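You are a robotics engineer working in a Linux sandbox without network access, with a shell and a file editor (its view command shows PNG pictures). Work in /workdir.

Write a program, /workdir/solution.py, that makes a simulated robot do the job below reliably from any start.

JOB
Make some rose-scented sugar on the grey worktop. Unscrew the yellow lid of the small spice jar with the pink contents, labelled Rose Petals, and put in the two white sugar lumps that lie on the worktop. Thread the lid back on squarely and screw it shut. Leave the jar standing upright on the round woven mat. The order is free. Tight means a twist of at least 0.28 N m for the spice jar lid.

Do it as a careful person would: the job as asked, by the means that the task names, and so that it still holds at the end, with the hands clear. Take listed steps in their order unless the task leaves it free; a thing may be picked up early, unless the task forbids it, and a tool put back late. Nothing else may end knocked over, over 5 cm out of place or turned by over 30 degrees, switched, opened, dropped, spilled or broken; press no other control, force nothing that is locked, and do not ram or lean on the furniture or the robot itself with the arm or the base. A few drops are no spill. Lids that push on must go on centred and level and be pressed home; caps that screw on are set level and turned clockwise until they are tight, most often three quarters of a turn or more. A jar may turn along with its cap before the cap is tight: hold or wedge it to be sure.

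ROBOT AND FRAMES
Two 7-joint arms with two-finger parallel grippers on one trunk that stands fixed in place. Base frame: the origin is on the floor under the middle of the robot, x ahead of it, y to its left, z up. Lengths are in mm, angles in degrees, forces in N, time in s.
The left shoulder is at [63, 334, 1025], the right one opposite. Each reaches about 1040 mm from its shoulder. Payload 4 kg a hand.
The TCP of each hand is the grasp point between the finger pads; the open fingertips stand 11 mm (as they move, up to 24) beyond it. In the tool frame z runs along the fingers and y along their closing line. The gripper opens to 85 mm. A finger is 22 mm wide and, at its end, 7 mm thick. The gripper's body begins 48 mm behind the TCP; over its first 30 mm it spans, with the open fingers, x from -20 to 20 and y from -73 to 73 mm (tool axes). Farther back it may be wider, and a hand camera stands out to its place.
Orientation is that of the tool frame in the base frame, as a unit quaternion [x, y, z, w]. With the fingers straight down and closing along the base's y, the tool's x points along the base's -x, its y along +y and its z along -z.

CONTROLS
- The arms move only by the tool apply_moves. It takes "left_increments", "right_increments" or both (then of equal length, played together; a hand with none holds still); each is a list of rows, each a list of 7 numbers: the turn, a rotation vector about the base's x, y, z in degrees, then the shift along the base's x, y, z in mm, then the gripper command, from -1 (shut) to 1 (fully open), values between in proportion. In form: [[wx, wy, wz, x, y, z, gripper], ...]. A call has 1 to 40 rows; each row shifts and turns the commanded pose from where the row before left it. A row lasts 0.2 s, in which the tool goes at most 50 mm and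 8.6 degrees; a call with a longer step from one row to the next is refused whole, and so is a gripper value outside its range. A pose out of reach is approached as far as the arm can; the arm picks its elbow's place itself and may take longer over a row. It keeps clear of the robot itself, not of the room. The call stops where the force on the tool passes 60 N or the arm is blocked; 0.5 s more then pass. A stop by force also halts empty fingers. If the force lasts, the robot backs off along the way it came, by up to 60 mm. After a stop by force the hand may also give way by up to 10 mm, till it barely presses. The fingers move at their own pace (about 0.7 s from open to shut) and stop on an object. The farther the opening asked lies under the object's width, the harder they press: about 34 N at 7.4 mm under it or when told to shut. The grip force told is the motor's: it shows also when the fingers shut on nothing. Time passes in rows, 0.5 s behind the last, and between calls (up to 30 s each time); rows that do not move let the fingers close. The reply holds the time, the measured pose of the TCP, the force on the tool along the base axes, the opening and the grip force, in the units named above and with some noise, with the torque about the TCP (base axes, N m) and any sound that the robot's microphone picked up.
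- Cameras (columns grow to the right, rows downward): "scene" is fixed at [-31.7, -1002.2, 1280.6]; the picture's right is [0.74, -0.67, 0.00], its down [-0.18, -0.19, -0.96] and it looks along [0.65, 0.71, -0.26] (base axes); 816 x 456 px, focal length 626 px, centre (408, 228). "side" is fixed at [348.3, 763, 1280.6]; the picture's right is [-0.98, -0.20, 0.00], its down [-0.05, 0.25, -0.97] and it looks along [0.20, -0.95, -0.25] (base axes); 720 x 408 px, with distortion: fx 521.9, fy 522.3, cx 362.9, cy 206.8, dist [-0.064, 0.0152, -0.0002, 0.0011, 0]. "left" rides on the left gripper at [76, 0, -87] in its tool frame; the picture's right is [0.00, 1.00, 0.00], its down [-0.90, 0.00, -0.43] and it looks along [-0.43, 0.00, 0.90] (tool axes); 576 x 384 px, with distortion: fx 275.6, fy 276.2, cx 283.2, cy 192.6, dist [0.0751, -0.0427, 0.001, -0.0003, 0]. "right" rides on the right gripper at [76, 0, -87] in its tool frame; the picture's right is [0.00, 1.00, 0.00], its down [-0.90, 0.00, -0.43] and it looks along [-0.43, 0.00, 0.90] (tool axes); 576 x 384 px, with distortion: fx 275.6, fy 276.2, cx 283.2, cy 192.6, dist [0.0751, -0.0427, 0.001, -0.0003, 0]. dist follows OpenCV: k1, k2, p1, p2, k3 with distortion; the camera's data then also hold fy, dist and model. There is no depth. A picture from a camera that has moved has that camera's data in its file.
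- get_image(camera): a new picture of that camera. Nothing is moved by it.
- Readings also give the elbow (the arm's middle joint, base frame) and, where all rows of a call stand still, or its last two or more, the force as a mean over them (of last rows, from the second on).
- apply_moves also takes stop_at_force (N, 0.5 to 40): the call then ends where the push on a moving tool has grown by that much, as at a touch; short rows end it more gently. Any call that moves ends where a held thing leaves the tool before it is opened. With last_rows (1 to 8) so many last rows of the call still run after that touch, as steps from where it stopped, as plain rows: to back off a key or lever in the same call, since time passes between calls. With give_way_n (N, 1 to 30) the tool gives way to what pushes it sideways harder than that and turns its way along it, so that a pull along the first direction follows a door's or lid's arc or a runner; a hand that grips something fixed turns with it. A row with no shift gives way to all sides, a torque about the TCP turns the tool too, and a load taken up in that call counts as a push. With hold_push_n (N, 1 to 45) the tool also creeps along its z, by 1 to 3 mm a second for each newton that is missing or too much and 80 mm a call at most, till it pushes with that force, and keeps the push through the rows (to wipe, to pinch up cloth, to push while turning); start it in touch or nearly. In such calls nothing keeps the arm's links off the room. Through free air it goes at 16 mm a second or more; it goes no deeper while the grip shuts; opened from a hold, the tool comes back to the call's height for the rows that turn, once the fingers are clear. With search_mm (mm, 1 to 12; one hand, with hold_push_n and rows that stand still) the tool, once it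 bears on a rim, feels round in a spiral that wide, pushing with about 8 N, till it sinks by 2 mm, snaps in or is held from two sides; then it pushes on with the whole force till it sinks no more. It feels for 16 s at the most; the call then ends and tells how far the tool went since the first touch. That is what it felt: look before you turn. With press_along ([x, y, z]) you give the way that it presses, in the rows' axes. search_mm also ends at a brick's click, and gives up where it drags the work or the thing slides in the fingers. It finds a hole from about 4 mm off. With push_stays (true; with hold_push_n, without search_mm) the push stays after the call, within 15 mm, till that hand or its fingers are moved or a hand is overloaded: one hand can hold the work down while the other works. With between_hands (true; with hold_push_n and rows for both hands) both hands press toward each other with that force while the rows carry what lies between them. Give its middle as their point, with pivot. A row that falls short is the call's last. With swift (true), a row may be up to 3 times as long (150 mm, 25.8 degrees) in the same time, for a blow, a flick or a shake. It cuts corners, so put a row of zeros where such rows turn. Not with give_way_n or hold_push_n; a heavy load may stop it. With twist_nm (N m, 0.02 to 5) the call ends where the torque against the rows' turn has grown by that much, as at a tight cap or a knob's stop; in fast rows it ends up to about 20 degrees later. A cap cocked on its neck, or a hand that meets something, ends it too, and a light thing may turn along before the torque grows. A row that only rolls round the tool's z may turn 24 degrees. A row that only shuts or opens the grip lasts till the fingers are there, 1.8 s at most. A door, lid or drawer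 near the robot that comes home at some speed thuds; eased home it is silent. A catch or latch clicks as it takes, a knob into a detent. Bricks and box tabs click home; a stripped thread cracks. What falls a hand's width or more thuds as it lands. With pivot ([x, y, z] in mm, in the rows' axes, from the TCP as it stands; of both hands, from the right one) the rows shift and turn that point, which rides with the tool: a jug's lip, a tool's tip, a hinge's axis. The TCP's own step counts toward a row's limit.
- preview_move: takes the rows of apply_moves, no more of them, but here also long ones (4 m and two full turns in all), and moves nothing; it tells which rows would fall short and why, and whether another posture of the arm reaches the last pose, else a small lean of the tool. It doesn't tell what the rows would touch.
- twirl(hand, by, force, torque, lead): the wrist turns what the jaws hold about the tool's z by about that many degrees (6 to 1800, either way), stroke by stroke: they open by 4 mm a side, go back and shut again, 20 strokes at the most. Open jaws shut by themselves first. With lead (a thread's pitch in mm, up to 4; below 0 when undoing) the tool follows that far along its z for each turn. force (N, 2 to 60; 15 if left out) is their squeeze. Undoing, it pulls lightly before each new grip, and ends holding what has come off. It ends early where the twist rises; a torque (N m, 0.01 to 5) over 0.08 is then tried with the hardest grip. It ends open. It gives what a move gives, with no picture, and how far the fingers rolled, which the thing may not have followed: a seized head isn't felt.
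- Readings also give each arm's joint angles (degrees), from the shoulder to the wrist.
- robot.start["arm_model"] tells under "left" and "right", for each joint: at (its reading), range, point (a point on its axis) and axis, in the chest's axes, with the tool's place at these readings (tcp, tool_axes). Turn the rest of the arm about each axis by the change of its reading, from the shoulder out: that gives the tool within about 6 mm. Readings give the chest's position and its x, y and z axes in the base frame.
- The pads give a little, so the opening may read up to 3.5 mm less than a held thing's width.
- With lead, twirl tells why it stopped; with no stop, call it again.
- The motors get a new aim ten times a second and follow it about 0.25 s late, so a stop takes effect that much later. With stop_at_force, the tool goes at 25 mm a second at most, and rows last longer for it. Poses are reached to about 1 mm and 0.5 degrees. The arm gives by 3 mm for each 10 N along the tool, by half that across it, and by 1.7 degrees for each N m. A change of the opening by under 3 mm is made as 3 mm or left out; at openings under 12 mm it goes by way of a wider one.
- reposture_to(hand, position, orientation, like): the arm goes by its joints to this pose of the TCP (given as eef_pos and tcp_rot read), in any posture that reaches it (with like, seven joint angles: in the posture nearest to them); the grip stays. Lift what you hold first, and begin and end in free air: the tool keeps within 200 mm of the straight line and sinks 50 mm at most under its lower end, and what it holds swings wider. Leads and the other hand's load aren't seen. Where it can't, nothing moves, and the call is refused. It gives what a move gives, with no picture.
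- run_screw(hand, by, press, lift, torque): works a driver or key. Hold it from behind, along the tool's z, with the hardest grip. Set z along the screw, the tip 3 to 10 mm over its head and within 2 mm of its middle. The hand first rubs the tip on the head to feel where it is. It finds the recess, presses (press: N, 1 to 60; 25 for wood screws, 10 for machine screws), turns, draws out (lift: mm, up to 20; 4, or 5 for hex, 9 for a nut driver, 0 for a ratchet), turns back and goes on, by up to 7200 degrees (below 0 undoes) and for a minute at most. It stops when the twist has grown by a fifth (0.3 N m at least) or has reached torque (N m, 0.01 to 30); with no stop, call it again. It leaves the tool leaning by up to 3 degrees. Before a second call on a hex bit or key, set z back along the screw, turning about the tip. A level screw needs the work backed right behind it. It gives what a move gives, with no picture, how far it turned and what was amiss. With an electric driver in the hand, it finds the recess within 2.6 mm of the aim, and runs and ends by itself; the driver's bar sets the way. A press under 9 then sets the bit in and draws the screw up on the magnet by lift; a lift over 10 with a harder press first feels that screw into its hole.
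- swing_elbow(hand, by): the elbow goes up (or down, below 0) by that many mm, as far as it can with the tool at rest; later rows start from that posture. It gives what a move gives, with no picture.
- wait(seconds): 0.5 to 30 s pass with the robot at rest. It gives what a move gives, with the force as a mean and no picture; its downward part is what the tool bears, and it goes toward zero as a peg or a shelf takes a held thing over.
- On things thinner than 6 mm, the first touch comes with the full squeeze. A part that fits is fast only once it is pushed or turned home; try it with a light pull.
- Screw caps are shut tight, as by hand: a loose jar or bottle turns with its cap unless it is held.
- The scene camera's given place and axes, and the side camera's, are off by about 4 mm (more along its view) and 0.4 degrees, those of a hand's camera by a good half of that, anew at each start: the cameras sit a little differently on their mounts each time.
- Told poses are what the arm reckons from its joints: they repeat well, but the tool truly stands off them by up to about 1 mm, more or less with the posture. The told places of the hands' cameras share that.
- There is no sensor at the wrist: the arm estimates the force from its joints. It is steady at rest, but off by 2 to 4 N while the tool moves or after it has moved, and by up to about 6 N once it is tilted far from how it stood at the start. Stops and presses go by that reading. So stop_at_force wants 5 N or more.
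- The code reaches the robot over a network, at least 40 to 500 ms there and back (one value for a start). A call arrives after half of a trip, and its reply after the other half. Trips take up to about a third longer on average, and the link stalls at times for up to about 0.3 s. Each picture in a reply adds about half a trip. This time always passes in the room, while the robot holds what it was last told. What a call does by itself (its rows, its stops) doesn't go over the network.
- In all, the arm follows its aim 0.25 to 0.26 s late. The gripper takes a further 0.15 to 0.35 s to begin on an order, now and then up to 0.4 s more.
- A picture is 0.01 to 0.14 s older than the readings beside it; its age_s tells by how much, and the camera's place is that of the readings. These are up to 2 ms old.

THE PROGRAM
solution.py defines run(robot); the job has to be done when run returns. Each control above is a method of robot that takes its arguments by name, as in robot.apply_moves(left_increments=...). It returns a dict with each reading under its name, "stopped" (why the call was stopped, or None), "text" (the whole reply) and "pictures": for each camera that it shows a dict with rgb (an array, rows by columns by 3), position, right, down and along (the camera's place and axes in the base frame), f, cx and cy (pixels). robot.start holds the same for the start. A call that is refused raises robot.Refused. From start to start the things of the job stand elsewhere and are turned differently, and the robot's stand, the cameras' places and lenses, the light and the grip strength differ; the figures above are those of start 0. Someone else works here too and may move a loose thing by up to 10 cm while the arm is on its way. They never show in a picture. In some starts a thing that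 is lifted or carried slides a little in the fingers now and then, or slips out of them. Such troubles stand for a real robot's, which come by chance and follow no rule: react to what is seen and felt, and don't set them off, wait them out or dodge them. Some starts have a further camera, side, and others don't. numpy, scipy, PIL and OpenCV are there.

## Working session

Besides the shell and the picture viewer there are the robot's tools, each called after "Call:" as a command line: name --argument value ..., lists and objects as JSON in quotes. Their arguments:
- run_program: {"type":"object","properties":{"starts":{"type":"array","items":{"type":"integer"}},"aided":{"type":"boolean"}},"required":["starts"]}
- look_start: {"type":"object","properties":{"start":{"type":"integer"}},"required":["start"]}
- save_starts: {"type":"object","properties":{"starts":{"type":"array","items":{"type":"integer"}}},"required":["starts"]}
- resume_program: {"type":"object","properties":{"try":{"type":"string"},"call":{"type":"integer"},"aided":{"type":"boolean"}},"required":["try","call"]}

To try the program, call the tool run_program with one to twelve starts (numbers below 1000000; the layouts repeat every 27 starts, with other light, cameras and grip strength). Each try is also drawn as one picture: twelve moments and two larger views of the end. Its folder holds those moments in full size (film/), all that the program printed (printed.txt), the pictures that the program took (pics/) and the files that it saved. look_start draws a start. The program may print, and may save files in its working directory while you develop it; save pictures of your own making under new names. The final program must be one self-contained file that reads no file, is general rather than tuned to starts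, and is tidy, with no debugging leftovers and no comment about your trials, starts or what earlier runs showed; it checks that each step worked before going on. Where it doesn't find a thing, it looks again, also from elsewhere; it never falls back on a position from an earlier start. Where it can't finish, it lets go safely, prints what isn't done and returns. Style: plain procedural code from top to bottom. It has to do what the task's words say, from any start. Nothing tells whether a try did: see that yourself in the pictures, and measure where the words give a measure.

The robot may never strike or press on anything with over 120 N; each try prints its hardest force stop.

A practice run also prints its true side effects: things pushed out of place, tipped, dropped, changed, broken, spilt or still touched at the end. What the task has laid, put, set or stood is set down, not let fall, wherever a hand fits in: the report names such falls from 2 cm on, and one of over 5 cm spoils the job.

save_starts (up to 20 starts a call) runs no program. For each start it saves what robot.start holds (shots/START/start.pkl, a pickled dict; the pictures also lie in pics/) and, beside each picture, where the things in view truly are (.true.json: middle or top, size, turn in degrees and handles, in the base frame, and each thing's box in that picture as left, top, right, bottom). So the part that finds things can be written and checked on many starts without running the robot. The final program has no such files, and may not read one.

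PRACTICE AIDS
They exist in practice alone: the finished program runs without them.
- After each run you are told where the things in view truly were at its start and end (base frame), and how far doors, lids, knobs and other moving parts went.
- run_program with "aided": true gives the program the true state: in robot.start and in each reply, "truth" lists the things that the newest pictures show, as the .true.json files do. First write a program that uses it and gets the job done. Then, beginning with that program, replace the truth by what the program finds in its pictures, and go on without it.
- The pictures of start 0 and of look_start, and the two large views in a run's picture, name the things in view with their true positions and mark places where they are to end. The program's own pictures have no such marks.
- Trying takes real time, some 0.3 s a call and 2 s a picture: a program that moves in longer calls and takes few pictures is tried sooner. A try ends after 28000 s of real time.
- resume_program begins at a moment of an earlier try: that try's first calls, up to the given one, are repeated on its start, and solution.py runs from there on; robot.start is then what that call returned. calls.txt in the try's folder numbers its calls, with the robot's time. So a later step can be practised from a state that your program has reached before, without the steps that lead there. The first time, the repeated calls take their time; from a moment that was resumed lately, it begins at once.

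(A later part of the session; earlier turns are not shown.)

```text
apply_moves right t 27.7 [ 431.5 -219.7  956.2] [  16.6    0.2 -179.7] F [0.2, 1.0, 1.2] T [-0.22, -0.03, 0.1] w 45.2 0.0 q [8.8, 16.9, -9.4, 104.5, 3.0, 59.1, -2.8] el [181.2, -317.1, 1428.0] STOP: None {"right joints allow a turn about the tool's z of": [240.0, -240.0]}
apply_moves right t 29.4 [ 431.  -220.  1047.6] [ 16.6  -0.2 179.7] F [0.3, -0.9, -2.3] T [-0.04, 0.08, -0.11] w 45.2 0.0 q [8.8, 11.6, -9.6, 93.3, 2.3, 75.1, -2.2] el [144.2, -322.9, 1436.9] STOP: None {"right joints allow a turn about the tool's z of": [180.0, -240.0]}
apply_moves right t 31.6 [ 469.8 -330.  1180. ] [  0.2 -47.9 179.9] F [-0.9, 0.1, 0.4] T [-0.08, -0.28, 0.22] w 85.3 0.0 q [-0.2, -18.3, 0.2, 115.0, -0.5, 35.3, 0.7] el [-72.1, -334.9, 1424.0] STOP: None {"right joints allow a turn about the tool's z of": [240.0, -240.0]}
apply_moves left t 33.9 [ 615.1  105.4 1047.2] [ -22.3   -0.1 -179.9] F [0.8, 0.0, 4.9] T [-0.04, -0.05, -0.04] w 85.3 0.1 q [17.0, 43.4, -14.1, 43.0, 9.8, 94.3, -4.3] el [337.0, 250.9, 1332.1] STOP: None {"left joints allow a turn about the tool's z of": [190.0, -180.0]}
apply_moves left t 35.6 [614.8 107.  957. ] [ -21.7   -0.1 -179.9] F [-0.5, 1.3, 2.5] T [-0.13, -0.28, -0.02] w 45.2 0.0 q [15.8, 44.4, -13.6, 57.8, 9.8, 78.7, -5.9] el [344.0, 254.9, 1326.2] STOP: None {"left joints allow a turn about the tool's z of": [200.0, -190.0]}
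apply_moves left t 37.4 [ 615.1  105.3 1046.5] [-22.3   0.  179.6] F [1.3, -0.5, -0.2] T [0.06, -0.02, -0.06] w 45.2 0.0 q [17.0, 43.4, -13.5, 43.0, 9.0, 94.3, -4.0] el [337.0, 251.0, 1331.0] STOP: None {"left joints allow a turn about the tool's z of": [190.0, -180.0]}

start 10: the program ran to its end; ended at 37 s after 19 calls; force stops 0; side effects: none; picture: runs/009_start10/film.png
truly, at the start (base frame, mm): spice jar middle [919.0, 184.0, 935.0], turned 134.0 degrees; woven table mat middle [593.0, 480.0, 894.0], turned -45.0 degrees; sugar lump middle [644.0, 292.0, 897.0], turned -27.0 degrees; sugar lump middle [413.0, 423.0, 897.0], turned -66.0 degrees
truly, at the end (base frame, mm): spice jar middle [919.0, 184.0, 935.0], turned 134.0 degrees; woven table mat middle [593.0, 480.0, 894.0], turned -45.0 degrees; sugar lump middle [644.0, 292.0, 897.0], turned -27.0 degrees; sugar lump middle [413.0, 423.0, 897.0], turned -66.0 degrees; spice jar lid middle [919.0, 184.0, 976.0], turned 134.0 degrees; spice jar lid middle [904.0, 438.0, 976.0], turned -24.0 degrees; spice jar middle [904.0, 438.0, 935.0], turned -24.0 degrees; dishwasher start button middle [429.0, 302.0, 766.0], slid to -0.0 (shut 0.0, open 2.0); cutlery drawer middle [757.0, 273.0, 708.0], slid to 0.0 (shut 0.0, open 368.0); tissue box middle [756.0, 615.0, 926.0], turned -40.0 degrees; spice jar lid middle [1017.0, 339.0, 976.0], turned -36.0 degrees; spice jar middle [1017.0, 339.0, 935.0], turned -36.0 degrees
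truly, parts that move: dishwasher start button slides from 0 (shut) to 2 (open) mm: -0 at the start, -0 to -0 on the way, -0 at the end; coffee grinder speed dial turns from 0 (shut) to 120 (open) degrees: 0 at the start, 0 to 0 on the way, 0 at the end; cutlery drawer slides from 0 (shut) to 368 (open) mm: 0 at the start, 0 to 0 on the way, 0 at the end; air fryer temperature dial turns from 0 (shut) to 270 (open) degrees: 0 at the start, 0 to 0 on the way, 0 at the end; extractor switch turns from -8 (shut) to 8 (open) degrees: -8 at the start, -8 to -8 on the way, -8 at the end; air fryer basket slides from 0 (shut) to 195 (open) mm: 0 at the start, 0 to 0 on the way, 0 at the end; dishwasher program dial turns from 0 (shut) to 240 (open) degrees: 0 at the start, 0 to 0 on the way, 0 at the end
4, 115.1, -6.2, 35.1, 6.5] el [-72.1, -317.9, 1424.0] STOP: None {}
apply_moves left t 19.6 [ 824.2  200.4 1113.5] [ -9.9 -39.7 179.7] F [-3.5, -0.5, -2.2] T [-0.09, -0.6, 0.04] w 85.3 0.1 q [7.1, 38.9, -5.1, 51.6, 3.8, 49.9, -1.3] el [321.9, 302.9, 1353.0] STOP: None {"left joints allow a turn about the tool's z of": [200.0, -190.0]}
apply_moves left t 21.3 [ 884.1  190.  1017.8] [  -9.7  -40.1 -179.7] F [-1.8, -2.2, -1.4] T [0.03, -0.39, 0.3] w 64.4 0.2 q [8.3, 50.6, -3.8, 46.4, 4.5, 43.0, -2.1] el [381.9, 289.1, 1292.0] STOP: None {"left joints allow a turn about the tool's z of": [200.0, -190.0]}
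apply_moves left t 22.8 [ 823.3  199.8 1111.4] [  -9.7  -40.1 -179.7] F [-1.5, -1.8, -2.2] T [-0.04, -0.4, 0.2] w 85.3 0.1 q [7.8, 38.4, -4.3, 52.9, 4.2, 48.7, -2.1] el [319.0, 300.0, 1355.0] STOP: None {"left joints allow a turn about the tool's z of": [200.0, -190.0]}
apply_moves left t 26.2 [ 414.7  422.  1047.7] [  15.1    0.2 -180. ] F [-1.8, 0.0, -0.4] T [-0.06, -0.35, 0.02] w 85.3 0.2 q [-11.4, 8.7, 3.9, 96.7, -0.6, 74.9, 0.5] el [122.1, 347.9, 1441.1] STOP: None {"left joints allow a turn about the tool's z of": [180.0, -180.0]}
apply_moves left t 28.5 [412.6 423.9 957. ] [ 14.5  -0.3 179.7] F [-2.2, -0.4, 1.1] T [-0.13, -0.41, -0.1] w 45.2 0.1 q [-12.1, 13.3, 3.9, 108.9, -1.3, 57.6, 2.0] el [154.1, 355.9, 1434.0] STOP: None {"left joints allow a turn about the tool's z of": [250.0, -250.0]}
apply_moves left t 30.2 [ 411.8  423.3 1047.6] [  15.1   -0.1 -179.8] F [-0.6, -0.5, -1.2] T [-0.04, -0.16, 0.13] w 45.2 0.0 q [-11.3, 8.2, 4.1, 97.4, -0.4, 74.3, 0.5] el [118.0, 347.0, 1440.9] STOP: None {"left joints allow a turn about the tool's z of": [180.0, -180.0]}
apply_moves left t 32.9 [ 644.   292.1 1048.1] [  -4.     0.3 -179.9] F [-2.0, 0.8, -1.2] T [-0.19, -0.38, -0.04] w 85.3 0.1 q [2.1, 40.7, -3.8, 47.0, 2.6, 92.8, -0.9] el [333.9, 324.9, 1344.0] STOP: None {"left joints allow a turn about the tool's z of": [190.0, -190.0]}
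apply_moves left t 35.2 [644.9 291.1 955.7] [ -3.4   0.1 179.8] F [-1.0, 0.8, 0.1] T [-0.24, -0.16, 0.11] w 45.2 0.1 q [1.7, 42.0, -3.9, 61.4, 2.4, 76.7, -1.6] el [340.9, 327.1, 1338.1] STOP: None {"left joints allow a turn about the tool's z of": [200.0, -200.0]}
apply_moves left t 36.7 [ 643.5  292.1 1046.8] [  -4.    -0.5 -179.9] F [0.3, -0.2, -1.7] T [0.1, -0.01, 0.06] w 45.2 0.0 q [2.2, 39.7, -3.7, 49.0, 2.5, 90.9, -0.9] el [329.1, 325.0, 1349.0] STOP: None {"left joints allow a turn about the tool's z of": [190.0, -190.0]}

start 13: the program ran to its end; ended at 37 s after 20 calls; force stops 0; side effects: none; picture: runs/009_start13/film.png
truly, at the start (base frame, mm): spice jar middle [1003.0, -291.0, 935.0], turned -164.0 degrees; woven table mat middle [529.0, -149.0, 894.0], turned -1.0 degrees; sugar lump middle [613.0, -401.0, 897.0], turned -120.0 degrees; sugar lump middle [537.0, 31.0, 897.0], turned 124.0 degrees; dishwasher program dial middle [408.0, 90.0, 772.0], turned to 0.0 degrees (shut 0.0, open 240.0); dishwasher power button middle [417.0, 150.0, 766.0], slid to -0.0 (shut 0.0, open 2.0)
truly, at the end (base frame, mm): spice jar middle [1003.0, -291.0, 935.0], turned -164.0 degrees; woven table mat middle [529.0, -149.0, 894.0], turned -1.0 degrees; sugar lump middle [613.0, -401.0, 897.0], turned -120.0 degrees; sugar lump middle [537.0, 31.0, 897.0], turned 124.0 degrees; dishwasher program dial middle [408.0, 90.0, 772.0], turned to 0.0 degrees (shut 0.0, open 240.0); dishwasher start button middle [417.0, -190.0, 766.0], slid to -0.0 (shut 0.0, open 2.0); tissue box middle [900.0, -61.0, 926.0], turned -85.0 degrees
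truly, parts that move: dishwasher program dial turns from 0 (shut) to 240 (open) degrees: 0 at the start, 0 to 0 on the way, 0 at the end; dishwasher power button slides from 0 (shut) to 2 (open) mm: -0 at the start, -0 to -0 on the way, -0 at the end; dishwasher start button slides from 0 (shut) to 2 (open) mm: -0 at the start, -0 to -0 on the way, -0 at the end; extractor switch turns from -8 (shut) to 8 (open) degrees: -8 at the start, -8 to -8 on the way, -8 at the end
 about the tool's z of": [210.0, -210.0]}
apply_moves right t 20.7 [ 960.  -293.5 1010.4] [   1.9  -52.1 -179.8] F [-0.1, 1.3, 1.1] T [-0.37, 0.32, -0.24] w 64.0 0.0 q [0.6, 56.0, -4.9, 45.1, 7.4, 26.9, -4.2] el [409.0, -331.8, 1260.1] STOP: None {"right joints allow a turn about the tool's z of": [200.0, -200.0]}
apply_moves right t 22.8 [ 884.8 -294.2 1089.7] [  2.9 -51.9 179.9] F [0.0, 1.0, 2.2] T [-0.24, 0.36, -0.3] w 85.2 0.1 q [-0.3, 40.8, -5.5, 60.9, 7.2, 26.4, -4.3] el [334.9, -337.1, 1343.1] STOP: None {"right joints allow a turn about the tool's z of": [210.0, -210.0]}
apply_moves right t 24.9 [ 612.8 -401.8 1047.4] [  -7.7   -0.2 -180. ] F [-0.3, -0.1, 0.4] T [-0.03, 0.15, -0.19] w 85.2 0.0 q [-9.5, 35.4, -4.2, 56.8, 2.4, 87.7, -1.6] el [299.0, -376.1, 1368.0] STOP: None {"right joints allow a turn about the tool's z of": [190.0, -200.0]}
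apply_moves right t 27.0 [ 613.1 -401.   956.9] [ -7.1   0.2 180. ] F [0.6, 0.2, 0.5] T [-0.09, 0.2, -0.04] w 45.2 0.2 q [-9.6, 38.0, -4.1, 68.9, 2.7, 73.5, -1.5] el [313.9, -378.0, 1356.8] STOP: None {"right joints allow a turn about the tool's z of": [210.0, -210.0]}
apply_moves right t 29.0 [ 612.7 -402.4 1046.2] [ -7.7   0.1 180. ] F [-0.3, 1.2, 1.3] T [-0.1, 0.21, -0.07] w 45.2 0.1 q [-9.4, 35.6, -3.8, 56.6, 2.2, 87.9, -1.4] el [300.0, -375.1, 1367.0] STOP: None {"right joints allow a turn about the tool's z of": [190.0, -200.0]}
apply_moves right t 31.2 [ 470.  -329.7 1180.3] [  0.6 -48.2 179.2] F [-0.9, 1.7, 2.5] T [-0.15, 0.33, -0.42] w 85.2 0.1 q [-11.8, -18.4, -7.5, 115.0, -8.4, 35.4, 8.6] el [-72.2, -308.1, 1423.9] STOP: None {"right joints allow a turn about the tool's z of": [240.0, -240.0]}
apply_moves left t 34.0 [ 536.6   31.7 1047.9] [-32.   -0.3 179.7] F [-2.0, -1.6, -0.4] T [0.33, -0.33, -0.23] w 85.2 0.2 q [22.2, 37.5, -21.3, 55.1, 12.6, 88.9, -7.4] el [298.2, 239.1, 1359.8] STOP: None {"left joints allow a turn about the tool's z of": [200.0, -190.0]}
apply_moves left t 36.1 [537.3  30.4 955.7] [ -32.2    0.1 -179.9] F [-2.3, -3.3, -2.7] T [0.35, -0.37, -0.01] w 45.2 0.1 q [21.9, 40.4, -20.2, 67.0, 13.5, 74.9, -9.1] el [314.0, 234.1, 1347.0] STOP: None {"left joints allow a turn about the tool's z of": [210.0, -200.0]}
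apply_moves left t 37.4 [ 537.1   30.8 1047.6] [ -32.2    0.1 -179.9] F [-0.8, -3.5, -1.7] T [0.38, -0.16, -0.14] w 45.2 0.0 q [23.1, 37.9, -20.2, 54.2, 12.3, 89.7, -7.2] el [299.0, 235.0, 1358.0] STOP: None {"left joints allow a turn about the tool's z of": [200.0, -190.0]}

start 17: the program ran to its end; ended at 42 s after 20 calls; force stops 0; side effects: none; picture: runs/009_start17/film.png
truly, at the start (base frame, mm): spice jar middle [771.0, -734.0, 935.0], turned 0.0 degrees; woven table mat middle [531.0, -108.0, 894.0], turned 121.0 degrees; sugar lump middle [570.0, -408.0, 897.0], turned 165.0 degrees; sugar lump middle [485.0, 136.0, 897.0], turned 13.0 degrees; dishwasher program dial middle [408.0, 90.0, 772.0], turned to 0.0 degrees (shut 0.0, open 240.0); dishwasher power button middle [417.0, 150.0, 766.0], slid to -0.0 (shut 0.0, open 2.0); dishwasher start button middle [417.0, -190.0, 766.0], slid to -0.0 (shut 0.0, open 2.0)
truly, at the end (base frame, mm): spice jar middle [771.0, -734.0, 935.0], turned 0.0 degrees; woven table mat middle [531.0, -108.0, 894.0], turned 121.0 degrees; sugar lump middle [570.0, -408.0, 897.0], turned 165.0 degrees; sugar lump middle [485.0, 136.0, 897.0], turned 13.0 degrees; dishwasher program dial middle [408.0, 90.0, 772.0], turned to 0.0 degrees (shut 0.0, open 240.0); dishwasher power button middle [417.0, 150.0, 766.0], slid to -0.0 (shut 0.0, open 2.0); spice jar lid middle [798.0, -430.0, 976.0], turned -69.0 degrees; spice jar middle [798.0, -430.0, 935.0], turned -69.0 degrees; dishwasher start button middle [417.0, -190.0, 766.0], slid to -0.0 (shut 0.0, open 2.0)
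truly, parts that move: dishwasher program dial turns from 0 (shut) to 240 (open) degrees: 0 at the start, 0 to 0 on the way, 0 at the end; dishwasher power button slides from 0 (shut) to 2 (open) mm: -0 at the start, -0 to -0 on the way, -0 at the end; dishwasher start button slides from 0 (shut) to 2 (open) mm: -0 at the start, -0 to -0 on the way, -0 at the end; coffee grinder speed dial turns from 0 (shut) to 120 (open) degrees: 0 at the start, 0 to 0 on the way, 0 at the end; air fryer temperature dial turns from 0 (shut) to 270 (open) degrees: 0 at the start, 0 to 0 on the way, 0 at the end; air fryer basket slides from 0 (shut) to 195 (open) mm: 0 at the start, 0 to 0 on the way, 0 at the end; air fryer timer dial turns from 0 (shut) to 270 (open) degrees: 0 at the start, 0 to 0 on the way, 0 at the end; cutlery drawer slides from 0 (shut) to 368 (open) mm: 0 at the start, 0 to 0 on the way, 0 at the end
urn about the tool's z of": [210.0, -200.0]}
apply_moves right t 22.8 [ 739.9 -717.  1022. ] [ -29.7  -40.3 -179.9] F [1.4, 1.9, 1.1] T [-0.27, 0.25, -0.18] w 64.5 0.1 q [-22.1, 41.9, 16.3, 63.8, -19.6, 36.1, 12.6] el [319.1, -441.2, 1336.9] STOP: None {"right joints allow a turn about the tool's z of": [210.0, -200.0]}
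apply_moves right t 25.3 [ 687.5 -686.8 1107.9] [ -29.6  -39.9 -179.8] F [2.0, 0.8, 0.9] T [-0.23, 0.2, -0.17] w 85.2 0.1 q [-19.7, 30.5, 18.4, 68.2, -16.3, 43.2, 10.7] el [261.0, -407.9, 1385.9] STOP: None {"right joints allow a turn about the tool's z of": [210.0, -200.0]}
apply_moves right t 27.5 [ 570.  -408.  1047.3] [ -8.5  -0.2 179.4] F [0.6, -0.6, -0.1] T [0.06, 0.04, 0.02] w 85.2 0.1 q [-1.0, 28.9, 13.2, 68.2, -5.9, 83.5, 4.8] el [264.1, -338.8, 1392.9] STOP: None {"right joints allow a turn about the tool's z of": [210.0, -210.0]}
apply_moves right t 30.1 [ 569.7 -408.1  957.5] [  -8.9    0.2 -179.8] F [0.2, -0.2, 1.1] T [0.02, -0.03, -0.05] w 45.3 0.0 q [-1.6, 32.2, 12.3, 79.4, -7.2, 69.3, 5.6] el [284.9, -341.9, 1380.2] STOP: None {"right joints allow a turn about the tool's z of": [220.0, -220.0]}
apply_moves right t 32.6 [ 570.1 -408.  1046. ] [  -8.5    0.1 -179.8] F [0.2, 0.1, 0.7] T [-0.04, 0.0, -0.07] w 45.3 0.0 q [-1.9, 29.1, 12.5, 68.0, -6.3, 83.6, 5.1] el [265.0, -341.9, 1392.1] STOP: None {"right joints allow a turn about the tool's z of": [210.0, -210.0]}
apply_moves right t 34.9 [ 469.6 -330.1 1179.8] [  -0.1  -48.4 -179.8] F [2.8, 1.7, -0.1] T [-0.37, 0.17, -0.27] w 85.2 0.1 q [5.1, -18.7, 3.6, 115.6, 3.4, 34.7, -3.1] el [-72.8, -346.9, 1423.1] STOP: None {"right joints allow a turn about the tool's z of": [240.0, -240.0]}
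apply_moves left t 37.1 [ 484.1  135.6 1047.1] [ -24.5   -0.1 -180. ] F [0.5, 0.0, -2.8] T [-0.01, 0.04, 0.03] w 85.2 0.0 q [14.0, 23.0, -16.1, 78.3, 6.3, 79.5, -5.5] el [219.0, 296.1, 1413.1] STOP: None {"left joints allow a turn about the tool's z of": [220.0, -190.0]}
apply_moves left t 38.9 [484.9 136.  956.1] [-25.    0.1 179.9] F [-0.6, 0.0, -0.8] T [0.02, -0.04, 0.17] w 45.3 0.1 q [14.1, 27.1, -15.4, 89.4, 7.6, 64.6, -6.2] el [246.1, 289.0, 1400.0] STOP: None {"left joints allow a turn about the tool's z of": [230.0, -230.0]}
apply_moves left t 41.5 [ 485.5  136.5 1046.9] [-24.4  -0.  179.9] F [1.2, 0.3, -1.8] T [-0.07, 0.14, 0.11] w 45.3 0.1 q [14.1, 23.1, -15.6, 78.1, 6.1, 79.6, -5.2] el [220.0, 296.0, 1412.9] STOP: None {"left joints allow a turn about the tool's z of": [220.0, -220.0]}

start 21: the program ran to its end; ended at 34 s after 20 calls; force stops 0; side effects: none; picture: runs/009_start21/film.png
truly, at the start (base frame, mm): spice jar middle [886.0, -340.0, 935.0], turned -29.0 degrees; woven table mat middle [640.0, -11.0, 894.0], turned -56.0 degrees; sugar lump middle [731.0, -212.0, 897.0], turned -57.0 degrees; sugar lump middle [789.0, 312.0, 897.0], turned -110.0 degrees; dishwasher program dial middle [508.0, 190.0, 772.0], turned to 0.0 degrees (shut 0.0, open 240.0); dishwasher start button middle [517.0, -90.0, 766.0], slid to -0.0 (shut 0.0, open 2.0)
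truly, at the end (base frame, mm): spice jar middle [886.0, -340.0, 935.0], turned -29.0 degrees; woven table mat middle [640.0, -11.0, 894.0], turned -56.0 degrees; sugar lump middle [731.0, -212.0, 897.0], turned -57.0 degrees; sugar lump middle [789.0, 312.0, 897.0], turned -110.0 degrees; dishwasher program dial middle [508.0, 190.0, 772.0], turned to 0.0 degrees (shut 0.0, open 240.0); copper beaker middle [1040.0, 605.0, 935.0], turned -78.0 degrees
truly, parts that move: dishwasher program dial turns from 0 (shut) to 240 (open) degrees: 0 at the start, 0 to 0 on the way, 0 at the end; dishwasher start button slides from 0 (shut) to 2 (open) mm: -0 at the start, -0 to -0 on the way, -0 at the end; dishwasher power button slides from 0 (shut) to 2 (open) mm: -0 at the start, -0 to -0 on the way, -0 at the end; extractor switch turns from -8 (shut) to 8 (open) degrees: -8 at the start, -8 to -8 on the way, -8 at the end; coffee grinder speed dial turns from 0 (shut) to 120 (open) degrees: 0 at the start, 0 to 0 on the way, 0 at the end; cutlery drawer slides from 0 (shut) to 368 (open) mm: 0 at the start, 0 to 0 on the way, 0 at the end
nts allow a turn about the tool's z of": [200.0, -200.0]}
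apply_moves right t 20.5 [ 850.7 -339.8 1021.7] [  -0.9  -39.9 -179.9] F [1.4, -1.3, -1.0] T [0.09, -0.07, 0.07] w 64.4 0.1 q [-2.5, 43.1, -3.7, 60.4, 4.4, 36.6, -2.7] el [347.0, -348.1, 1332.0] STOP: None {"right joints allow a turn about the tool's z of": [210.0, -210.0]}
apply_moves right t 22.5 [ 790.1 -337.6 1108.1] [  -0.4  -40.1 -180. ] F [1.6, -0.3, -0.9] T [0.07, -0.11, 0.22] w 85.1 0.0 q [-3.4, 31.6, -4.8, 65.6, 3.7, 42.9, -1.9] el [279.2, -348.0, 1384.0] STOP: None {"right joints allow a turn about the tool's z of": [200.0, -200.0]}
apply_moves right t 24.1 [ 716.2 -215.3 1048.4] [ 10.   -6.2 179.7] F [2.5, -0.4, -0.1] T [0.1, 0.3, -0.04] w 85.1 0.2 q [8.7, 50.7, -5.3, 27.7, 4.7, 95.4, -1.2] el [381.8, -286.0, 1292.1] STOP: None {"right joints allow a turn about the tool's z of": [180.0, -180.0]}
apply_moves right t 25.3 [ 724.1 -213.1  957.1] [  10.1   -5.9 -179.8] F [0.8, -2.3, 0.3] T [0.36, 0.12, -0.01] w 45.1 0.0 q [7.9, 51.6, -5.6, 42.5, 4.4, 80.1, -1.7] el [387.0, -290.0, 1286.0] STOP: None {"right joints allow a turn about the tool's z of": [190.0, -190.0]}
apply_moves right t 26.7 [ 715.5 -214.3 1046.4] [  10.    -5.9 -179.8] F [3.0, -0.3, 0.4] T [0.07, 0.49, 0.09] w 45.1 0.0 q [8.6, 51.0, -5.3, 27.4, 4.0, 95.8, -1.0] el [384.2, -287.2, 1289.9] STOP: None {"right joints allow a turn about the tool's z of": [180.0, -180.0]}
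apply_moves right t 29.2 [ 469.3 -329.8 1179.2] [  -0.5  -48.1 -179.8] F [1.2, 0.5, -1.9] T [0.02, -0.2, -0.05] w 85.1 0.0 q [-1.2, -18.4, -0.7, 115.3, -0.5, 35.0, 0.2] el [-73.1, -332.9, 1424.0] STOP: None {"right joints allow a turn about the tool's z of": [240.0, -240.0]}
apply_moves left t 31.6 [ 757.1  312.8 1047. ] [  -1.3  -12.1 -179.6] F [-0.2, -0.4, 0.2] T [0.08, -0.09, -0.12] w 85.1 0.0 q [1.7, 50.2, 1.0, 29.6, -0.4, 88.2, 0.1] el [383.0, 325.9, 1294.1] STOP: None {"left joints allow a turn about the tool's z of": [180.0, -180.0]}
apply_moves left t 32.9 [777.1 312.1 956.4] [ -1.6 -11.9 179.9] F [-1.4, 1.5, -0.1] T [-0.16, -0.26, -0.02] w 45.1 0.0 q [1.4, 53.6, 0.5, 39.1, -0.7, 75.2, 0.6] el [399.0, 327.2, 1273.9] STOP: None {"left joints allow a turn about the tool's z of": [190.0, -190.0]}
apply_moves left t 34.1 [ 755.9  313.2 1046.6] [ -1.7 -11.9 179.9] F [1.0, 0.1, 0.3] T [0.05, 0.13, -0.06] w 45.1 0.1 q [1.3, 49.9, 0.6, 30.3, -0.7, 87.8, 0.7] el [381.9, 328.1, 1296.1] STOP: None {"left joints allow a turn about the tool's z of": [180.0, -180.0]}

start 22: the program ran to its end; ended at 32 s after 19 calls; force stops 0; side effects: none; picture: runs/009_start22/film.png
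truly, at the start (base frame, mm): spice jar middle [956.0, -413.0, 935.0], turned -5.0 degrees; woven table mat middle [690.0, -221.0, 894.0], turned -90.0 degrees; sugar lump middle [531.0, -437.0, 897.0], turned -92.0 degrees; sugar lump middle [750.0, -7.0, 897.0], turned 67.0 degrees; dishwasher program dial middle [408.0, 90.0, 772.0], turned to 0.0 degrees (shut 0.0, open 240.0); dishwasher power button middle [417.0, 150.0, 766.0], slid to -0.0 (shut 0.0, open 2.0)
truly, at the end (base frame, mm): spice jar middle [956.0, -413.0, 935.0], turned -5.0 degrees; woven table mat middle [690.0, -221.0, 894.0], turned -90.0 degrees; sugar lump middle [531.0, -437.0, 897.0], turned -92.0 degrees; sugar lump middle [750.0, -7.0, 897.0], turned 67.0 degrees; tissue box middle [900.0, -241.0, 926.0], turned -85.0 degrees; heart-shaped trivet middle [1000.0, -190.0, 1209.0], turned -90.0 degrees; dishwasher program dial middle [408.0, 90.0, 772.0], turned to 0.0 degrees (shut 0.0, open 240.0); dishwasher start button middle [417.0, -190.0, 766.0], slid to -0.0 (shut 0.0, open 2.0)
truly, parts that move: dishwasher program dial turns from 0 (shut) to 240 (open) degrees: 0 at the start, 0 to 0 on the way, 0 at the end; dishwasher power button slides from 0 (shut) to 2 (open) mm: -0 at the start, -0 to -0 on the way, -0 at the end; dishwasher start button slides from 0 (shut) to 2 (open) mm: -0 at the start, -0 to -0 on the way, -0 at the end; extractor switch turns from -8 (shut) to 8 (open) degrees: -8 at the start, -8 to -8 on the way, -8 at the end; coffee grinder speed dial turns from 0 (shut) to 120 (open) degrees: 0 at the start, 0 to 0 on the way, 0 at the end; cutlery drawer slides from 0 (shut) to 368 (open) mm: 0 at the start, 0 to 0 on the way, 0 at the end
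 35.5, 2.7] el [-70.1, 337.0, 1424.9] STOP: None {}
apply_moves right t 18.2 [ 856.4 -404.1 1109.5] [ -5.1 -42.2 179.7] F [-0.6, -0.7, -0.6] T [-0.1, -0.18, -0.26] w 85.2 0.0 q [-5.1, 41.3, 0.6, 49.1, -0.6, 47.5, 0.6] el [336.1, -360.0, 1340.9] STOP: None {"right joints allow a turn about the tool's z of": [200.0, -200.0]}
apply_moves right t 19.6 [ 919.1 -409.4 1021. ] [  -5.6  -42.2 -179.6] F [0.1, -0.5, 1.8] T [0.0, 0.07, -0.39] w 64.5 0.0 q [-5.3, 54.2, 0.6, 39.5, -1.3, 44.0, 0.7] el [399.0, -367.0, 1271.0] STOP: None {"right joints allow a turn about the tool's z of": [190.0, -190.0]}
apply_moves right t 21.1 [ 855.8 -403.3 1105.4] [ -5.1 -41.9 179.9] F [-0.2, -1.2, 0.3] T [0.11, -0.1, -0.18] w 85.2 0.0 q [-5.1, 41.4, 0.7, 49.4, -0.6, 47.3, 0.5] el [337.1, -360.0, 1339.9] STOP: None {"right joints allow a turn about the tool's z of": [190.0, -200.0]}
apply_moves right t 23.1 [ 530.5 -437.3 1047.6] [-13.   -0.3 179.8] F [0.1, -0.5, 0.2] T [0.08, -0.05, -0.1] w 85.2 0.1 q [-11.2, 23.9, 2.6, 75.6, -0.9, 80.1, 0.8] el [226.9, -368.9, 1409.0] STOP: None {"right joints allow a turn about the tool's z of": [220.0, -220.0]}
apply_moves right t 24.4 [ 531.9 -436.9  955.8] [-13.    0.4 179.8] F [0.9, 0.1, 1.2] T [-0.11, 0.13, -0.1] w 45.3 0.1 q [-12.8, 28.4, 0.0, 86.0, 0.2, 66.1, -0.3] el [254.1, -379.0, 1394.9] STOP: None {"right joints allow a turn about the tool's z of": [230.0, -230.0]}
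apply_moves right t 25.8 [ 530.9 -437.3 1048. ] [ -12.5   -0.2 -179.9] F [0.3, 1.0, 0.4] T [-0.26, 0.05, -0.16] w 45.3 0.0 q [-13.0, 24.1, 0.1, 75.3, -0.1, 80.4, 0.6] el [226.0, -374.1, 1408.9] STOP: None {"right joints allow a turn about the tool's z of": [220.0, -220.0]}
apply_moves right t 28.5 [ 710.3  -23.7 1047.2] [ 25.3 -15.7 179.8] F [-1.1, -0.6, -0.5] T [-0.06, -0.21, -0.15] w 85.2 0.1 q [23.1, 51.0, -8.6, 29.4, 7.5, 84.2, -2.1] el [362.0, -207.0, 1290.0] STOP: None {"right joints allow a turn about the tool's z of": [180.0, -180.0]}
apply_moves right t 30.0 [735.2 -14.9 954.7] [  25.1  -16.1 -179.7] F [0.5, 0.3, -0.1] T [0.01, 0.13, -0.16] w 45.3 0.1 q [22.3, 55.5, -8.5, 37.1, 7.4, 71.6, -2.4] el [381.9, -203.9, 1264.0] STOP: None {"right joints allow a turn about the tool's z of": [180.0, -190.0]}
apply_moves right t 31.5 [ 711.5  -26.1 1046.7] [ 24.6 -15.9 180. ] F [0.1, -1.2, 0.3] T [0.07, 0.01, -0.08] w 45.3 0.0 q [23.0, 50.7, -8.1, 30.0, 7.1, 83.6, -2.4] el [361.1, -207.9, 1292.1] STOP: None {"right joints allow a turn about the tool's z of": [180.0, -180.0]}

start 23: the program ran to its end; ended at 35 s after 19 calls; force stops 0; side effects: none; picture: runs/009_start23/film.png
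truly, at the start (base frame, mm): spice jar middle [958.0, -261.0, 935.0], turned 116.0 degrees; woven table mat middle [644.0, 117.0, 894.0], turned 152.0 degrees; sugar lump middle [759.0, -142.0, 897.0], turned 153.0 degrees; sugar lump middle [455.0, -130.0, 897.0], turned 102.0 degrees; dishwasher start button middle [417.0, -190.0, 766.0], slid to -0.0 (shut 0.0, open 2.0); dishwasher program dial middle [408.0, 90.0, 772.0], turned to 0.0 degrees (shut 0.0, open 240.0); dishwasher power button middle [417.0, 150.0, 766.0], slid to -0.0 (shut 0.0, open 2.0)
truly, at the end (base frame, mm): spice jar middle [958.0, -261.0, 935.0], turned 116.0 degrees; woven table mat middle [644.0, 117.0, 894.0], turned 152.0 degrees; sugar lump middle [759.0, -142.0, 897.0], turned 153.0 degrees; sugar lump middle [455.0, -130.0, 897.0], turned 102.0 degrees; spice jar lid middle [880.0, -299.0, 976.0], turned -69.0 degrees; tissue box middle [900.0, -69.0, 926.0], turned -85.0 degrees; spice jar middle [880.0, -299.0, 935.0], turned -69.0 degrees; spice jar lid middle [958.0, -261.0, 976.0], turned 116.0 degrees; heart-shaped trivet middle [1000.0, -190.0, 1209.0], turned -90.0 degrees; spice jar lid middle [890.0, -449.0, 976.0], turned -81.0 degrees; spice jar middle [890.0, -449.0, 935.0], turned -81.0 degrees; extractor switch middle [1020.0, -385.0, 1235.0], turned to -8.0 degrees (shut -8.0, open 8.0)
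truly, parts that move: dishwasher start button slides from 0 (shut) to 2 (open) mm: -0 at the start, -0 to -0 on the way, -0 at the end; dishwasher program dial turns from 0 (shut) to 240 (open) degrees: 0 at the start, 0 to 0 on the way, 0 at the end; dishwasher power button slides from 0 (shut) to 2 (open) mm: -0 at the start, -0 to -0 on the way, -0 at the end; extractor switch turns from -8 (shut) to 8 (open) degrees: -8 at the start, -8 to -8 on the way, -8 at the end
 [-69.9, 338.9, 1425.1] STOP: None {}
apply_moves right t 19.6 [ 857.8 -270.1 1109.9] [   4.3  -41.7 -179.9] F [0.8, 2.5, 0.2] T [-0.14, 0.1, -0.23] w 85.2 0.0 q [0.4, 42.1, -9.6, 47.9, 9.3, 48.7, -4.4] el [341.1, -333.0, 1337.9] STOP: None {"right joints allow a turn about the tool's z of": [190.0, -200.0]}
apply_moves right t 22.4 [ 921.3 -262.4 1017.2] [  4.2 -41.9 179.9] F [0.9, 1.7, 0.4] T [-0.03, 0.23, -0.12] w 64.4 0.0 q [2.0, 55.1, -8.2, 38.7, 9.6, 44.6, -4.3] el [405.0, -322.9, 1266.0] STOP: None {"right joints allow a turn about the tool's z of": [190.0, -190.0]}
apply_moves right t 23.9 [ 858.2 -269.8 1106. ] [  4.2 -42.  179.8] F [0.7, 2.0, -0.4] T [-0.08, 0.07, -0.17] w 85.2 0.0 q [0.8, 41.9, -8.8, 49.0, 9.0, 47.5, -4.4] el [340.0, -332.0, 1339.1] STOP: None {"right joints allow a turn about the tool's z of": [190.0, -200.0]}
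apply_moves right t 26.4 [ 454.4 -129.6 1049. ] [  27.1   -0.4 -179.9] F [1.1, 0.0, 0.6] T [-0.1, 0.03, -0.15] w 85.2 0.0 q [14.3, 19.6, -17.7, 83.1, 5.9, 78.0, -5.2] el [196.1, -301.1, 1422.1] STOP: None {"right joints allow a turn about the tool's z of": [180.0, -230.0]}
apply_moves right t 27.9 [ 455.7 -129.7  956.3] [  26.9    0.1 -179.8] F [0.5, 2.1, 1.0] T [-0.2, -0.07, 0.01] w 45.2 0.0 q [14.7, 24.4, -16.8, 94.0, 7.3, 62.9, -6.6] el [228.2, -292.0, 1408.9] STOP: None {"right joints allow a turn about the tool's z of": [240.0, -240.0]}
apply_moves right t 29.5 [ 455.1 -129.9 1047.5] [ 26.9   0.1 179.9] F [1.4, -0.3, -1.6] T [0.03, 0.13, -0.09] w 45.2 0.0 q [14.8, 19.9, -17.2, 82.8, 6.0, 78.2, -5.4] el [197.9, -299.1, 1421.1] STOP: None {"right joints allow a turn about the tool's z of": [180.0, -230.0]}
apply_moves right t 31.4 [ 727.8 -151.3 1046.1] [  14.8  -11.8 -179.8] F [-0.6, 2.7, 0.8] T [-0.39, -0.22, -0.02] w 85.2 0.0 q [12.1, 49.5, -10.1, 31.9, 8.0, 87.2, -2.6] el [372.9, -267.9, 1299.1] STOP: None {"right joints allow a turn about the tool's z of": [180.0, -190.0]}
apply_moves right t 33.0 [ 747.3 -144.1  956.5] [ 14.9 -12.1 179.9] F [2.1, 1.5, 0.3] T [-0.15, 0.25, -0.04] w 45.2 0.1 q [11.4, 53.0, -11.7, 41.4, 10.3, 74.0, -4.3] el [390.0, -269.0, 1279.1] STOP: None {"right joints allow a turn about the tool's z of": [190.0, -190.0]}
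apply_moves right t 34.5 [ 727.8 -150.6 1047. ] [  15.4  -11.9 -179.9] F [-1.0, 2.0, -0.8] T [-0.11, -0.34, -0.11] w 45.2 0.0 q [11.7, 49.3, -11.8, 32.2, 9.5, 86.9, -2.6] el [373.0, -270.9, 1300.1] STOP: None {"right joints allow a turn about the tool's z of": [180.0, -180.0]}

start 9: the program ran to its end; ended at 41 s after 20 calls; force stops 0; side effects: none; picture: runs/009_start9/film.png
truly, at the start (base frame, mm): spice jar middle [941.0, -538.0, 935.0], turned 162.0 degrees; woven table mat middle [627.0, 29.0, 894.0], turned 13.0 degrees; sugar lump middle [575.0, -134.0, 897.0], turned -118.0 degrees; sugar lump middle [620.0, 225.0, 897.0], turned 176.0 degrees; dishwasher program dial middle [408.0, 90.0, 772.0], turned to 0.0 degrees (shut 0.0, open 240.0); dishwasher power button middle [417.0, 150.0, 766.0], slid to -0.0 (shut 0.0, open 2.0)
truly, at the end (base frame, mm): spice jar middle [941.0, -538.0, 935.0], turned 162.0 degrees; woven table mat middle [627.0, 29.0, 894.0], turned 13.0 degrees; sugar lump middle [575.0, -134.0, 897.0], turned -118.0 degrees; sugar lump middle [620.0, 225.0, 897.0], turned 176.0 degrees; dishwasher program dial middle [408.0, 90.0, 772.0], turned to 0.0 degrees (shut 0.0, open 240.0); tissue box middle [900.0, -15.0, 926.0], turned -85.0 degrees; copper beaker middle [940.0, 505.0, 935.0], turned -78.0 degrees; dishwasher start button middle [417.0, -190.0, 766.0], slid to -0.0 (shut 0.0, open 2.0)
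truly, parts that move: dishwasher program dial turns from 0 (shut) to 240 (open) degrees: 0 at the start, 0 to 0 on the way, 0 at the end; dishwasher power button slides from 0 (shut) to 2 (open) mm: -0 at the start, -0 to -0 on the way, -0 at the end; dishwasher start button slides from 0 (shut) to 2 (open) mm: -0 at the start, -0 to -0 on the way, -0 at the end; extractor switch turns from -8 (shut) to 8 (open) degrees: -8 at the start, -8 to -8 on the way, -8 at the end; coffee grinder speed dial turns from 0 (shut) to 120 (open) degrees: 0 at the start, 0 to 0 on the way, 0 at the end; cutlery drawer slides from 0 (shut) to 368 (open) mm: 0 at the start, 0 to 0 on the way, 0 at the end
ts allow a turn about the tool's z of": [200.0, -200.0]}
apply_moves right t 23.8 [ 903.6 -529.5 1015.5] [ -13.1  -44.  -179.8] F [0.7, 2.0, -3.7] T [-0.22, -0.1, 0.03] w 64.4 0.0 q [-11.9, 53.7, 5.2, 42.9, -7.1, 39.6, 3.9] el [391.0, -405.1, 1274.0] STOP: None {"right joints allow a turn about the tool's z of": [200.0, -190.0]}
apply_moves right t 25.6 [ 839.4 -513.6 1102.5] [-13.4 -43.7 179.8] F [0.9, 2.4, -5.3] T [-0.27, -0.26, -0.09] w 85.1 0.0 q [-10.7, 40.4, 6.0, 53.1, -5.8, 43.1, 2.9] el [327.1, -386.1, 1344.9] STOP: None {"right joints allow a turn about the tool's z of": [200.0, -200.0]}
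apply_moves right t 28.5 [ 575.8 -134.  1050. ] [ 20.9  -0.3 179.9] F [0.4, 0.7, 0.8] T [-0.1, 0.03, -0.04] w 85.1 0.1 q [19.4, 34.3, -2.7, 58.2, 1.6, 87.3, -0.8] el [285.1, -257.0, 1373.0] STOP: None {"right joints allow a turn about the tool's z of": [190.0, -200.0]}
apply_moves right t 30.3 [ 575.3 -134.1  956.7] [ 20.8   0.  180. ] F [-0.3, 2.3, 1.5] T [-0.42, -0.03, 0.03] w 45.2 0.0 q [19.1, 36.9, -2.9, 70.9, 1.8, 72.3, -1.1] el [300.1, -251.9, 1362.1] STOP: None {"right joints allow a turn about the tool's z of": [210.0, -210.0]}
apply_moves right t 32.1 [ 574.6 -134.6 1046.9] [ 20.8  -0.1 180. ] F [-0.6, 2.4, -0.9] T [-0.41, -0.21, 0.05] w 45.2 0.0 q [19.3, 34.3, -2.9, 58.8, 1.6, 86.9, -0.9] el [285.0, -257.0, 1373.0] STOP: None {"right joints allow a turn about the tool's z of": [190.0, -200.0]}
apply_moves right t 34.5 [ 470.1 -329.9 1180.5] [  -0.2  -48.  -179.9] F [1.4, 2.1, -5.0] T [-0.04, -0.35, -0.14] w 85.1 0.0 q [7.7, -18.5, 5.1, 115.1, 5.6, 35.4, -5.4] el [-71.0, -352.9, 1424.1] STOP: None {"right joints allow a turn about the tool's z of": [240.0, -240.0]}
apply_moves left t 37.0 [ 619.7  224.8 1047.1] [-10.7  -0.  179.8] F [-0.3, -0.8, -0.5] T [0.18, 0.05, -0.03] w 85.1 0.0 q [7.8, 37.5, -5.9, 53.1, 3.4, 89.5, -1.8] el [314.1, 301.2, 1358.9] STOP: None {"left joints allow a turn about the tool's z of": [200.0, -190.0]}
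apply_moves left t 38.8 [619.7 225.3 957.8] [-10.7  -0.1 179.8] F [-0.3, -0.7, -0.2] T [0.1, 0.07, -0.27] w 45.2 0.1 q [7.4, 39.5, -5.8, 66.1, 3.6, 74.5, -2.2] el [325.1, 300.9, 1350.0] STOP: None {"left joints allow a turn about the tool's z of": [200.0, -200.0]}
apply_moves left t 40.8 [ 619.7  225.4 1046.8] [ -10.7    0.  -179.8] F [-0.1, -1.2, 0.4] T [0.09, 0.16, -0.21] w 45.2 0.0 q [8.2, 37.6, -5.5, 53.1, 3.6, 89.5, -1.9] el [313.9, 298.8, 1358.8] STOP: None {"left joints allow a turn about the tool's z of": [200.0, -190.0]}

start 12: the program ran to its end; ended at 34 s after 20 calls; force stops 0; side effects: none; picture: runs/009_start12/film.png
truly, at the start (base frame, mm): spice jar middle [798.0, -350.0, 935.0], turned 130.0 degrees; woven table mat middle [674.0, 113.0, 894.0], turned 174.0 degrees; sugar lump middle [573.0, -383.0, 897.0], turned 110.0 degrees; sugar lump middle [494.0, 6.0, 897.0], turned -20.0 degrees; dishwasher program dial middle [408.0, 90.0, 772.0], turned to 0.0 degrees (shut 0.0, open 240.0); dishwasher start button middle [417.0, -190.0, 766.0], slid to -0.0 (shut 0.0, open 2.0); dishwasher power button middle [417.0, 150.0, 766.0], slid to -0.0 (shut 0.0, open 2.0)
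truly, at the end (base frame, mm): spice jar middle [798.0, -350.0, 935.0], turned 130.0 degrees; woven table mat middle [674.0, 113.0, 894.0], turned 174.0 degrees; sugar lump middle [573.0, -383.0, 897.0], turned 110.0 degrees; sugar lump middle [494.0, 6.0, 897.0], turned -20.0 degrees; spice jar lid middle [798.0, -350.0, 976.0], turned 130.0 degrees; tissue box middle [900.0, -121.0, 926.0], turned -85.0 degrees
truly, parts that move: dishwasher program dial turns from 0 (shut) to 240 (open) degrees: 0 at the start, 0 to 0 on the way, 0 at the end; dishwasher start button slides from 0 (shut) to 2 (open) mm: -0 at the start, -0 to -0 on the way, -0 at the end; dishwasher power button slides from 0 (shut) to 2 (open) mm: -0 at the start, -0 to -0 on the way, -0 at the end; extractor switch turns from -8 (shut) to 8 (open) degrees: -8 at the start, -8 to -8 on the way, -8 at the end; coffee grinder speed dial turns from 0 (shut) to 120 (open) degrees: 0 at the start, 0 to 0 on the way, 0 at the end
 about the tool's z of": [220.0, -220.0]}
apply_moves right t 19.8 [ 762.9 -349.4 1018.9] [  -1.6  -39.3 -179.5] F [-0.4, -0.8, -0.3] T [0.12, -0.01, -0.06] w 64.4 0.1 q [-5.3, 31.6, -5.5, 82.1, 5.4, 27.2, -3.7] el [279.1, -356.0, 1383.0] STOP: None {"right joints allow a turn about the tool's z of": [220.0, -220.0]}
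apply_moves right t 21.1 [ 701.6 -347.  1113.9] [ -1.2 -39.6 179.7] F [1.3, 0.2, -1.5] T [0.03, 0.17, -0.18] w 85.1 0.1 q [-6.3, 19.4, -6.6, 83.7, 4.3, 37.4, -2.9] el [197.9, -351.0, 1421.9] STOP: None {"right joints allow a turn about the tool's z of": [220.0, -220.0]}
apply_moves right t 22.8 [ 573.4 -382.8 1047. ] [  -6.3   -0.2 -180. ] F [0.9, -0.4, 0.3] T [0.11, 0.21, -0.02] w 85.1 0.1 q [-8.5, 29.0, -4.4, 67.7, 2.1, 83.1, -1.9] el [261.0, -366.1, 1393.2] STOP: None {"right joints allow a turn about the tool's z of": [190.0, -210.0]}
apply_moves right t 24.3 [ 573.5 -382.9  956.4] [ -5.8   0.2 179.9] F [-0.5, 0.8, -1.2] T [0.07, -0.07, -0.04] w 45.2 0.1 q [-8.5, 32.5, -4.2, 78.9, 2.5, 69.0, -1.7] el [282.9, -369.0, 1379.9] STOP: None {"right joints allow a turn about the tool's z of": [220.0, -220.0]}
apply_moves right t 25.6 [ 572.9 -383.1 1047.7] [ -5.8   0.  180. ] F [-1.3, 0.6, -1.0] T [-0.05, -0.16, -0.1] w 45.2 0.0 q [-8.4, 29.1, -4.1, 67.6, 2.0, 83.4, -1.2] el [260.8, -365.0, 1393.1] STOP: None {"right joints allow a turn about the tool's z of": [190.0, -210.0]}
apply_moves right t 27.6 [ 469.3 -330.3 1179. ] [  0.1 -48.  179.8] F [0.0, 0.7, -1.0] T [-0.1, 0.0, -0.32] w 85.1 0.1 q [-9.0, -18.4, -5.5, 115.1, -6.6, 35.4, 6.7] el [-73.0, -314.1, 1424.3] STOP: None {"right joints allow a turn about the tool's z of": [240.0, -240.0]}
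apply_moves left t 30.5 [ 495.     7.  1047.7] [ -36.4    0.1 -179.8] F [0.1, -0.5, -0.7] T [0.06, -0.09, -0.13] w 85.1 0.1 q [24.4, 35.1, -25.1, 60.3, 14.3, 87.4, -9.6] el [281.0, 236.0, 1369.9] STOP: None {"left joints allow a turn about the tool's z of": [210.0, -180.0]}
apply_moves left t 32.5 [493.5   4.9 957. ] [-37.    0.  179.7] F [-0.9, 0.1, 0.2] T [-0.02, -0.22, -0.09] w 45.2 0.0 q [23.5, 37.8, -24.3, 72.6, 15.1, 72.6, -10.8] el [297.0, 233.0, 1359.1] STOP: None {"left joints allow a turn about the tool's z of": [210.0, -210.0]}
apply_moves left t 34.0 [ 493.4    6.3 1047. ] [ -37.    -0.  -179.7] F [0.0, 1.2, -0.6] T [0.05, -0.11, -0.1] w 45.2 0.0 q [24.8, 34.8, -24.3, 60.8, 13.8, 86.9, -8.9] el [279.1, 236.1, 1372.0] STOP: None {"left joints allow a turn about the tool's z of": [210.0, -180.0]}

start 5: the program ran to its end; ended at 35 s after 20 calls; force stops 0; side effects: none; picture: runs/009_start5/film.png
truly, at the start (base frame, mm): spice jar middle [709.0, -457.0, 935.0], turned -29.0 degrees; woven table mat middle [731.0, -18.0, 894.0], turned 117.0 degrees; sugar lump middle [448.0, -374.0, 897.0], turned -13.0 degrees; sugar lump middle [470.0, 125.0, 897.0], turned 63.0 degrees; dishwasher program dial middle [408.0, 90.0, 772.0], turned to 0.0 degrees (shut 0.0, open 240.0); dishwasher power button middle [417.0, 150.0, 766.0], slid to -0.0 (shut 0.0, open 2.0)
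truly, at the end (base frame, mm): spice jar middle [709.0, -457.0, 935.0], turned -29.0 degrees; woven table mat middle [731.0, -18.0, 894.0], turned 117.0 degrees; sugar lump middle [448.0, -374.0, 897.0], turned -13.0 degrees; sugar lump middle [470.0, 125.0, 897.0], turned 63.0 degrees; spice jar lid middle [709.0, -457.0, 976.0], turned -29.0 degrees
truly, parts that move: dishwasher program dial turns from 0 (shut) to 240 (open) degrees: 0 at the start, 0 to 0 on the way, 0 at the end; dishwasher power button slides from 0 (shut) to 2 (open) mm: -0 at the start, -0 to -0 on the way, -0 at the end; dishwasher start button slides from 0 (shut) to 2 (open) mm: -0 at the start, -0 to -0 on the way, -0 at the end; coffee grinder speed dial turns from 0 (shut) to 120 (open) degrees: 0 at the start, 0 to 0 on the way, 0 at the end
s allow a turn about the tool's z of": [190.0, -190.0]}
apply_moves right t 20.1 [ 692.3 -453.9 1030.1] [-11.  -17.7 180. ] F [0.8, -0.7, 0.6] T [0.15, 0.16, 0.08] w 64.4 0.0 q [-10.5, 34.7, 1.3, 63.7, -1.0, 63.9, 0.8] el [294.1, -379.1, 1370.9] STOP: None {"right joints allow a turn about the tool's z of": [200.0, -200.0]}
apply_moves right t 22.2 [ 664.3 -448.2 1138.3] [-11.  -17.6 180. ] F [-0.1, -0.7, 0.6] T [-0.01, 0.24, -0.01] w 85.1 0.2 q [-10.5, 30.0, 1.6, 51.9, -1.0, 80.5, 0.7] el [266.0, -374.1, 1388.9] STOP: None {"right joints allow a turn about the tool's z of": [190.0, -190.0]}
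apply_moves right t 24.0 [ 447.6 -373.4 1047.5] [ -6.5  -0.3 179.9] F [0.9, 1.0, -0.1] T [-0.14, 0.22, -0.02] w 85.1 0.1 q [-7.2, 11.5, -0.9, 93.2, 0.3, 74.9, -0.3] el [143.0, -345.8, 1436.9] STOP: None {"right joints allow a turn about the tool's z of": [180.0, -180.0]}
apply_moves right t 25.4 [ 449.  -374.5  956.4] [ -6.5   0.3 179.9] F [0.9, 0.0, 0.5] T [0.1, 0.33, 0.15] w 45.2 0.1 q [-7.3, 17.1, -0.8, 103.7, 0.4, 59.5, -0.2] el [182.0, -351.0, 1427.0] STOP: None {"right joints allow a turn about the tool's z of": [240.0, -240.0]}
apply_moves right t 26.8 [ 447.6 -374.2 1048.1] [ -6.5   0.1 179.9] F [1.3, -0.5, -0.3] T [-0.1, 0.29, -0.03] w 45.2 0.2 q [-7.1, 11.9, -0.6, 92.7, 0.2, 75.5, 0.0] el [144.9, -346.0, 1437.0] STOP: None {"right joints allow a turn about the tool's z of": [180.0, -180.0]}
apply_moves right t 28.9 [ 470.3 -329.8 1179.7] [   0.2  -48.1 -180. ] F [0.6, -0.8, 0.7] T [-0.13, 0.38, -0.11] w 85.1 0.1 q [-4.7, -18.3, -2.5, 115.2, -4.3, 35.0, 4.7] el [-71.8, -325.0, 1424.0] STOP: None {"right joints allow a turn about the tool's z of": [240.0, -240.0]}
apply_moves left t 31.7 [ 469.7  125.7 1047.2] [ -26.5   -0.4 -179.8] F [1.7, -0.5, 0.6] T [0.21, 0.13, 0.03] w 85.1 0.0 q [14.6, 21.7, -17.7, 80.4, 6.8, 78.5, -5.9] el [210.0, 296.9, 1416.0] STOP: None {"left joints allow a turn about the tool's z of": [230.0, -180.0]}
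apply_moves left t 33.2 [470.5 125.4 956.9] [ -26.6    0.1 -179.8] F [0.5, 1.3, -0.5] T [-0.21, 0.09, 0.01] w 45.2 0.1 q [15.1, 26.1, -16.8, 91.1, 8.4, 64.0, -7.4] el [239.0, 288.0, 1402.9] STOP: None {"left joints allow a turn about the tool's z of": [230.0, -230.0]}
apply_moves left t 35.4 [ 469.9  124.3 1046.1] [ -26.6    0.1 -179.9] F [1.4, 1.1, -0.9] T [-0.12, 0.23, 0.03] w 45.2 0.0 q [15.1, 22.2, -17.3, 79.8, 6.6, 79.1, -5.8] el [212.9, 294.8, 1415.3] STOP: None {"left joints allow a turn about the tool's z of": [230.0, -180.0]}
```

```bash
cd /workdir; ls runs; ls runs/009*
```

```text
003_start10
004_start24
005_start24
006_start24
007_start24
008_start24
009_start0
009_start10
009_start12
009_start13
009_start17
009_start2
009_start21
009_start22
009_start23
009_start4
009_start5
009_start9
runs/009_start0:
calls.txt
film
film.png
log.pkl
pics
printed.txt
solution.py

runs/009_start10:
calls.txt
film
film.png
log.pkl
pics
printed.txt
solution.py

runs/009_start12:
calls.txt
film
film.png
log.pkl
pics
printed.txt
solution.py

runs/009_start13:
calls.txt
film
film.png
log.pkl
pics
printed.txt
solution.py

runs/009_start17:
calls.txt
film
film.png
log.pkl
pics
printed.txt
solution.py

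runs/009_start2:
calls.txt
film
film.png
log.pkl
pics
printed.txt
solution.py

runs/009_start21:
calls.txt
film
film.png
log.pkl
pics
printed.txt
solution.py

runs/009_start22:
calls.txt
film
film.png
log.pkl
pics
printed.txt
solution.py

runs/009_start23:
calls.txt
film
film.png
log.pkl
pics
printed.txt
solution.py

runs/009_start4:
calls.txt
film
film.png
log.pkl
pics
printed.txt
solution.py

runs/009_start5:
calls.txt
film
film.png
log.pkl
pics
printed.txt
solution.py

runs/009_start9:
calls.txt
film
film.png
log.pkl
pics
printed.txt
solution.py
```

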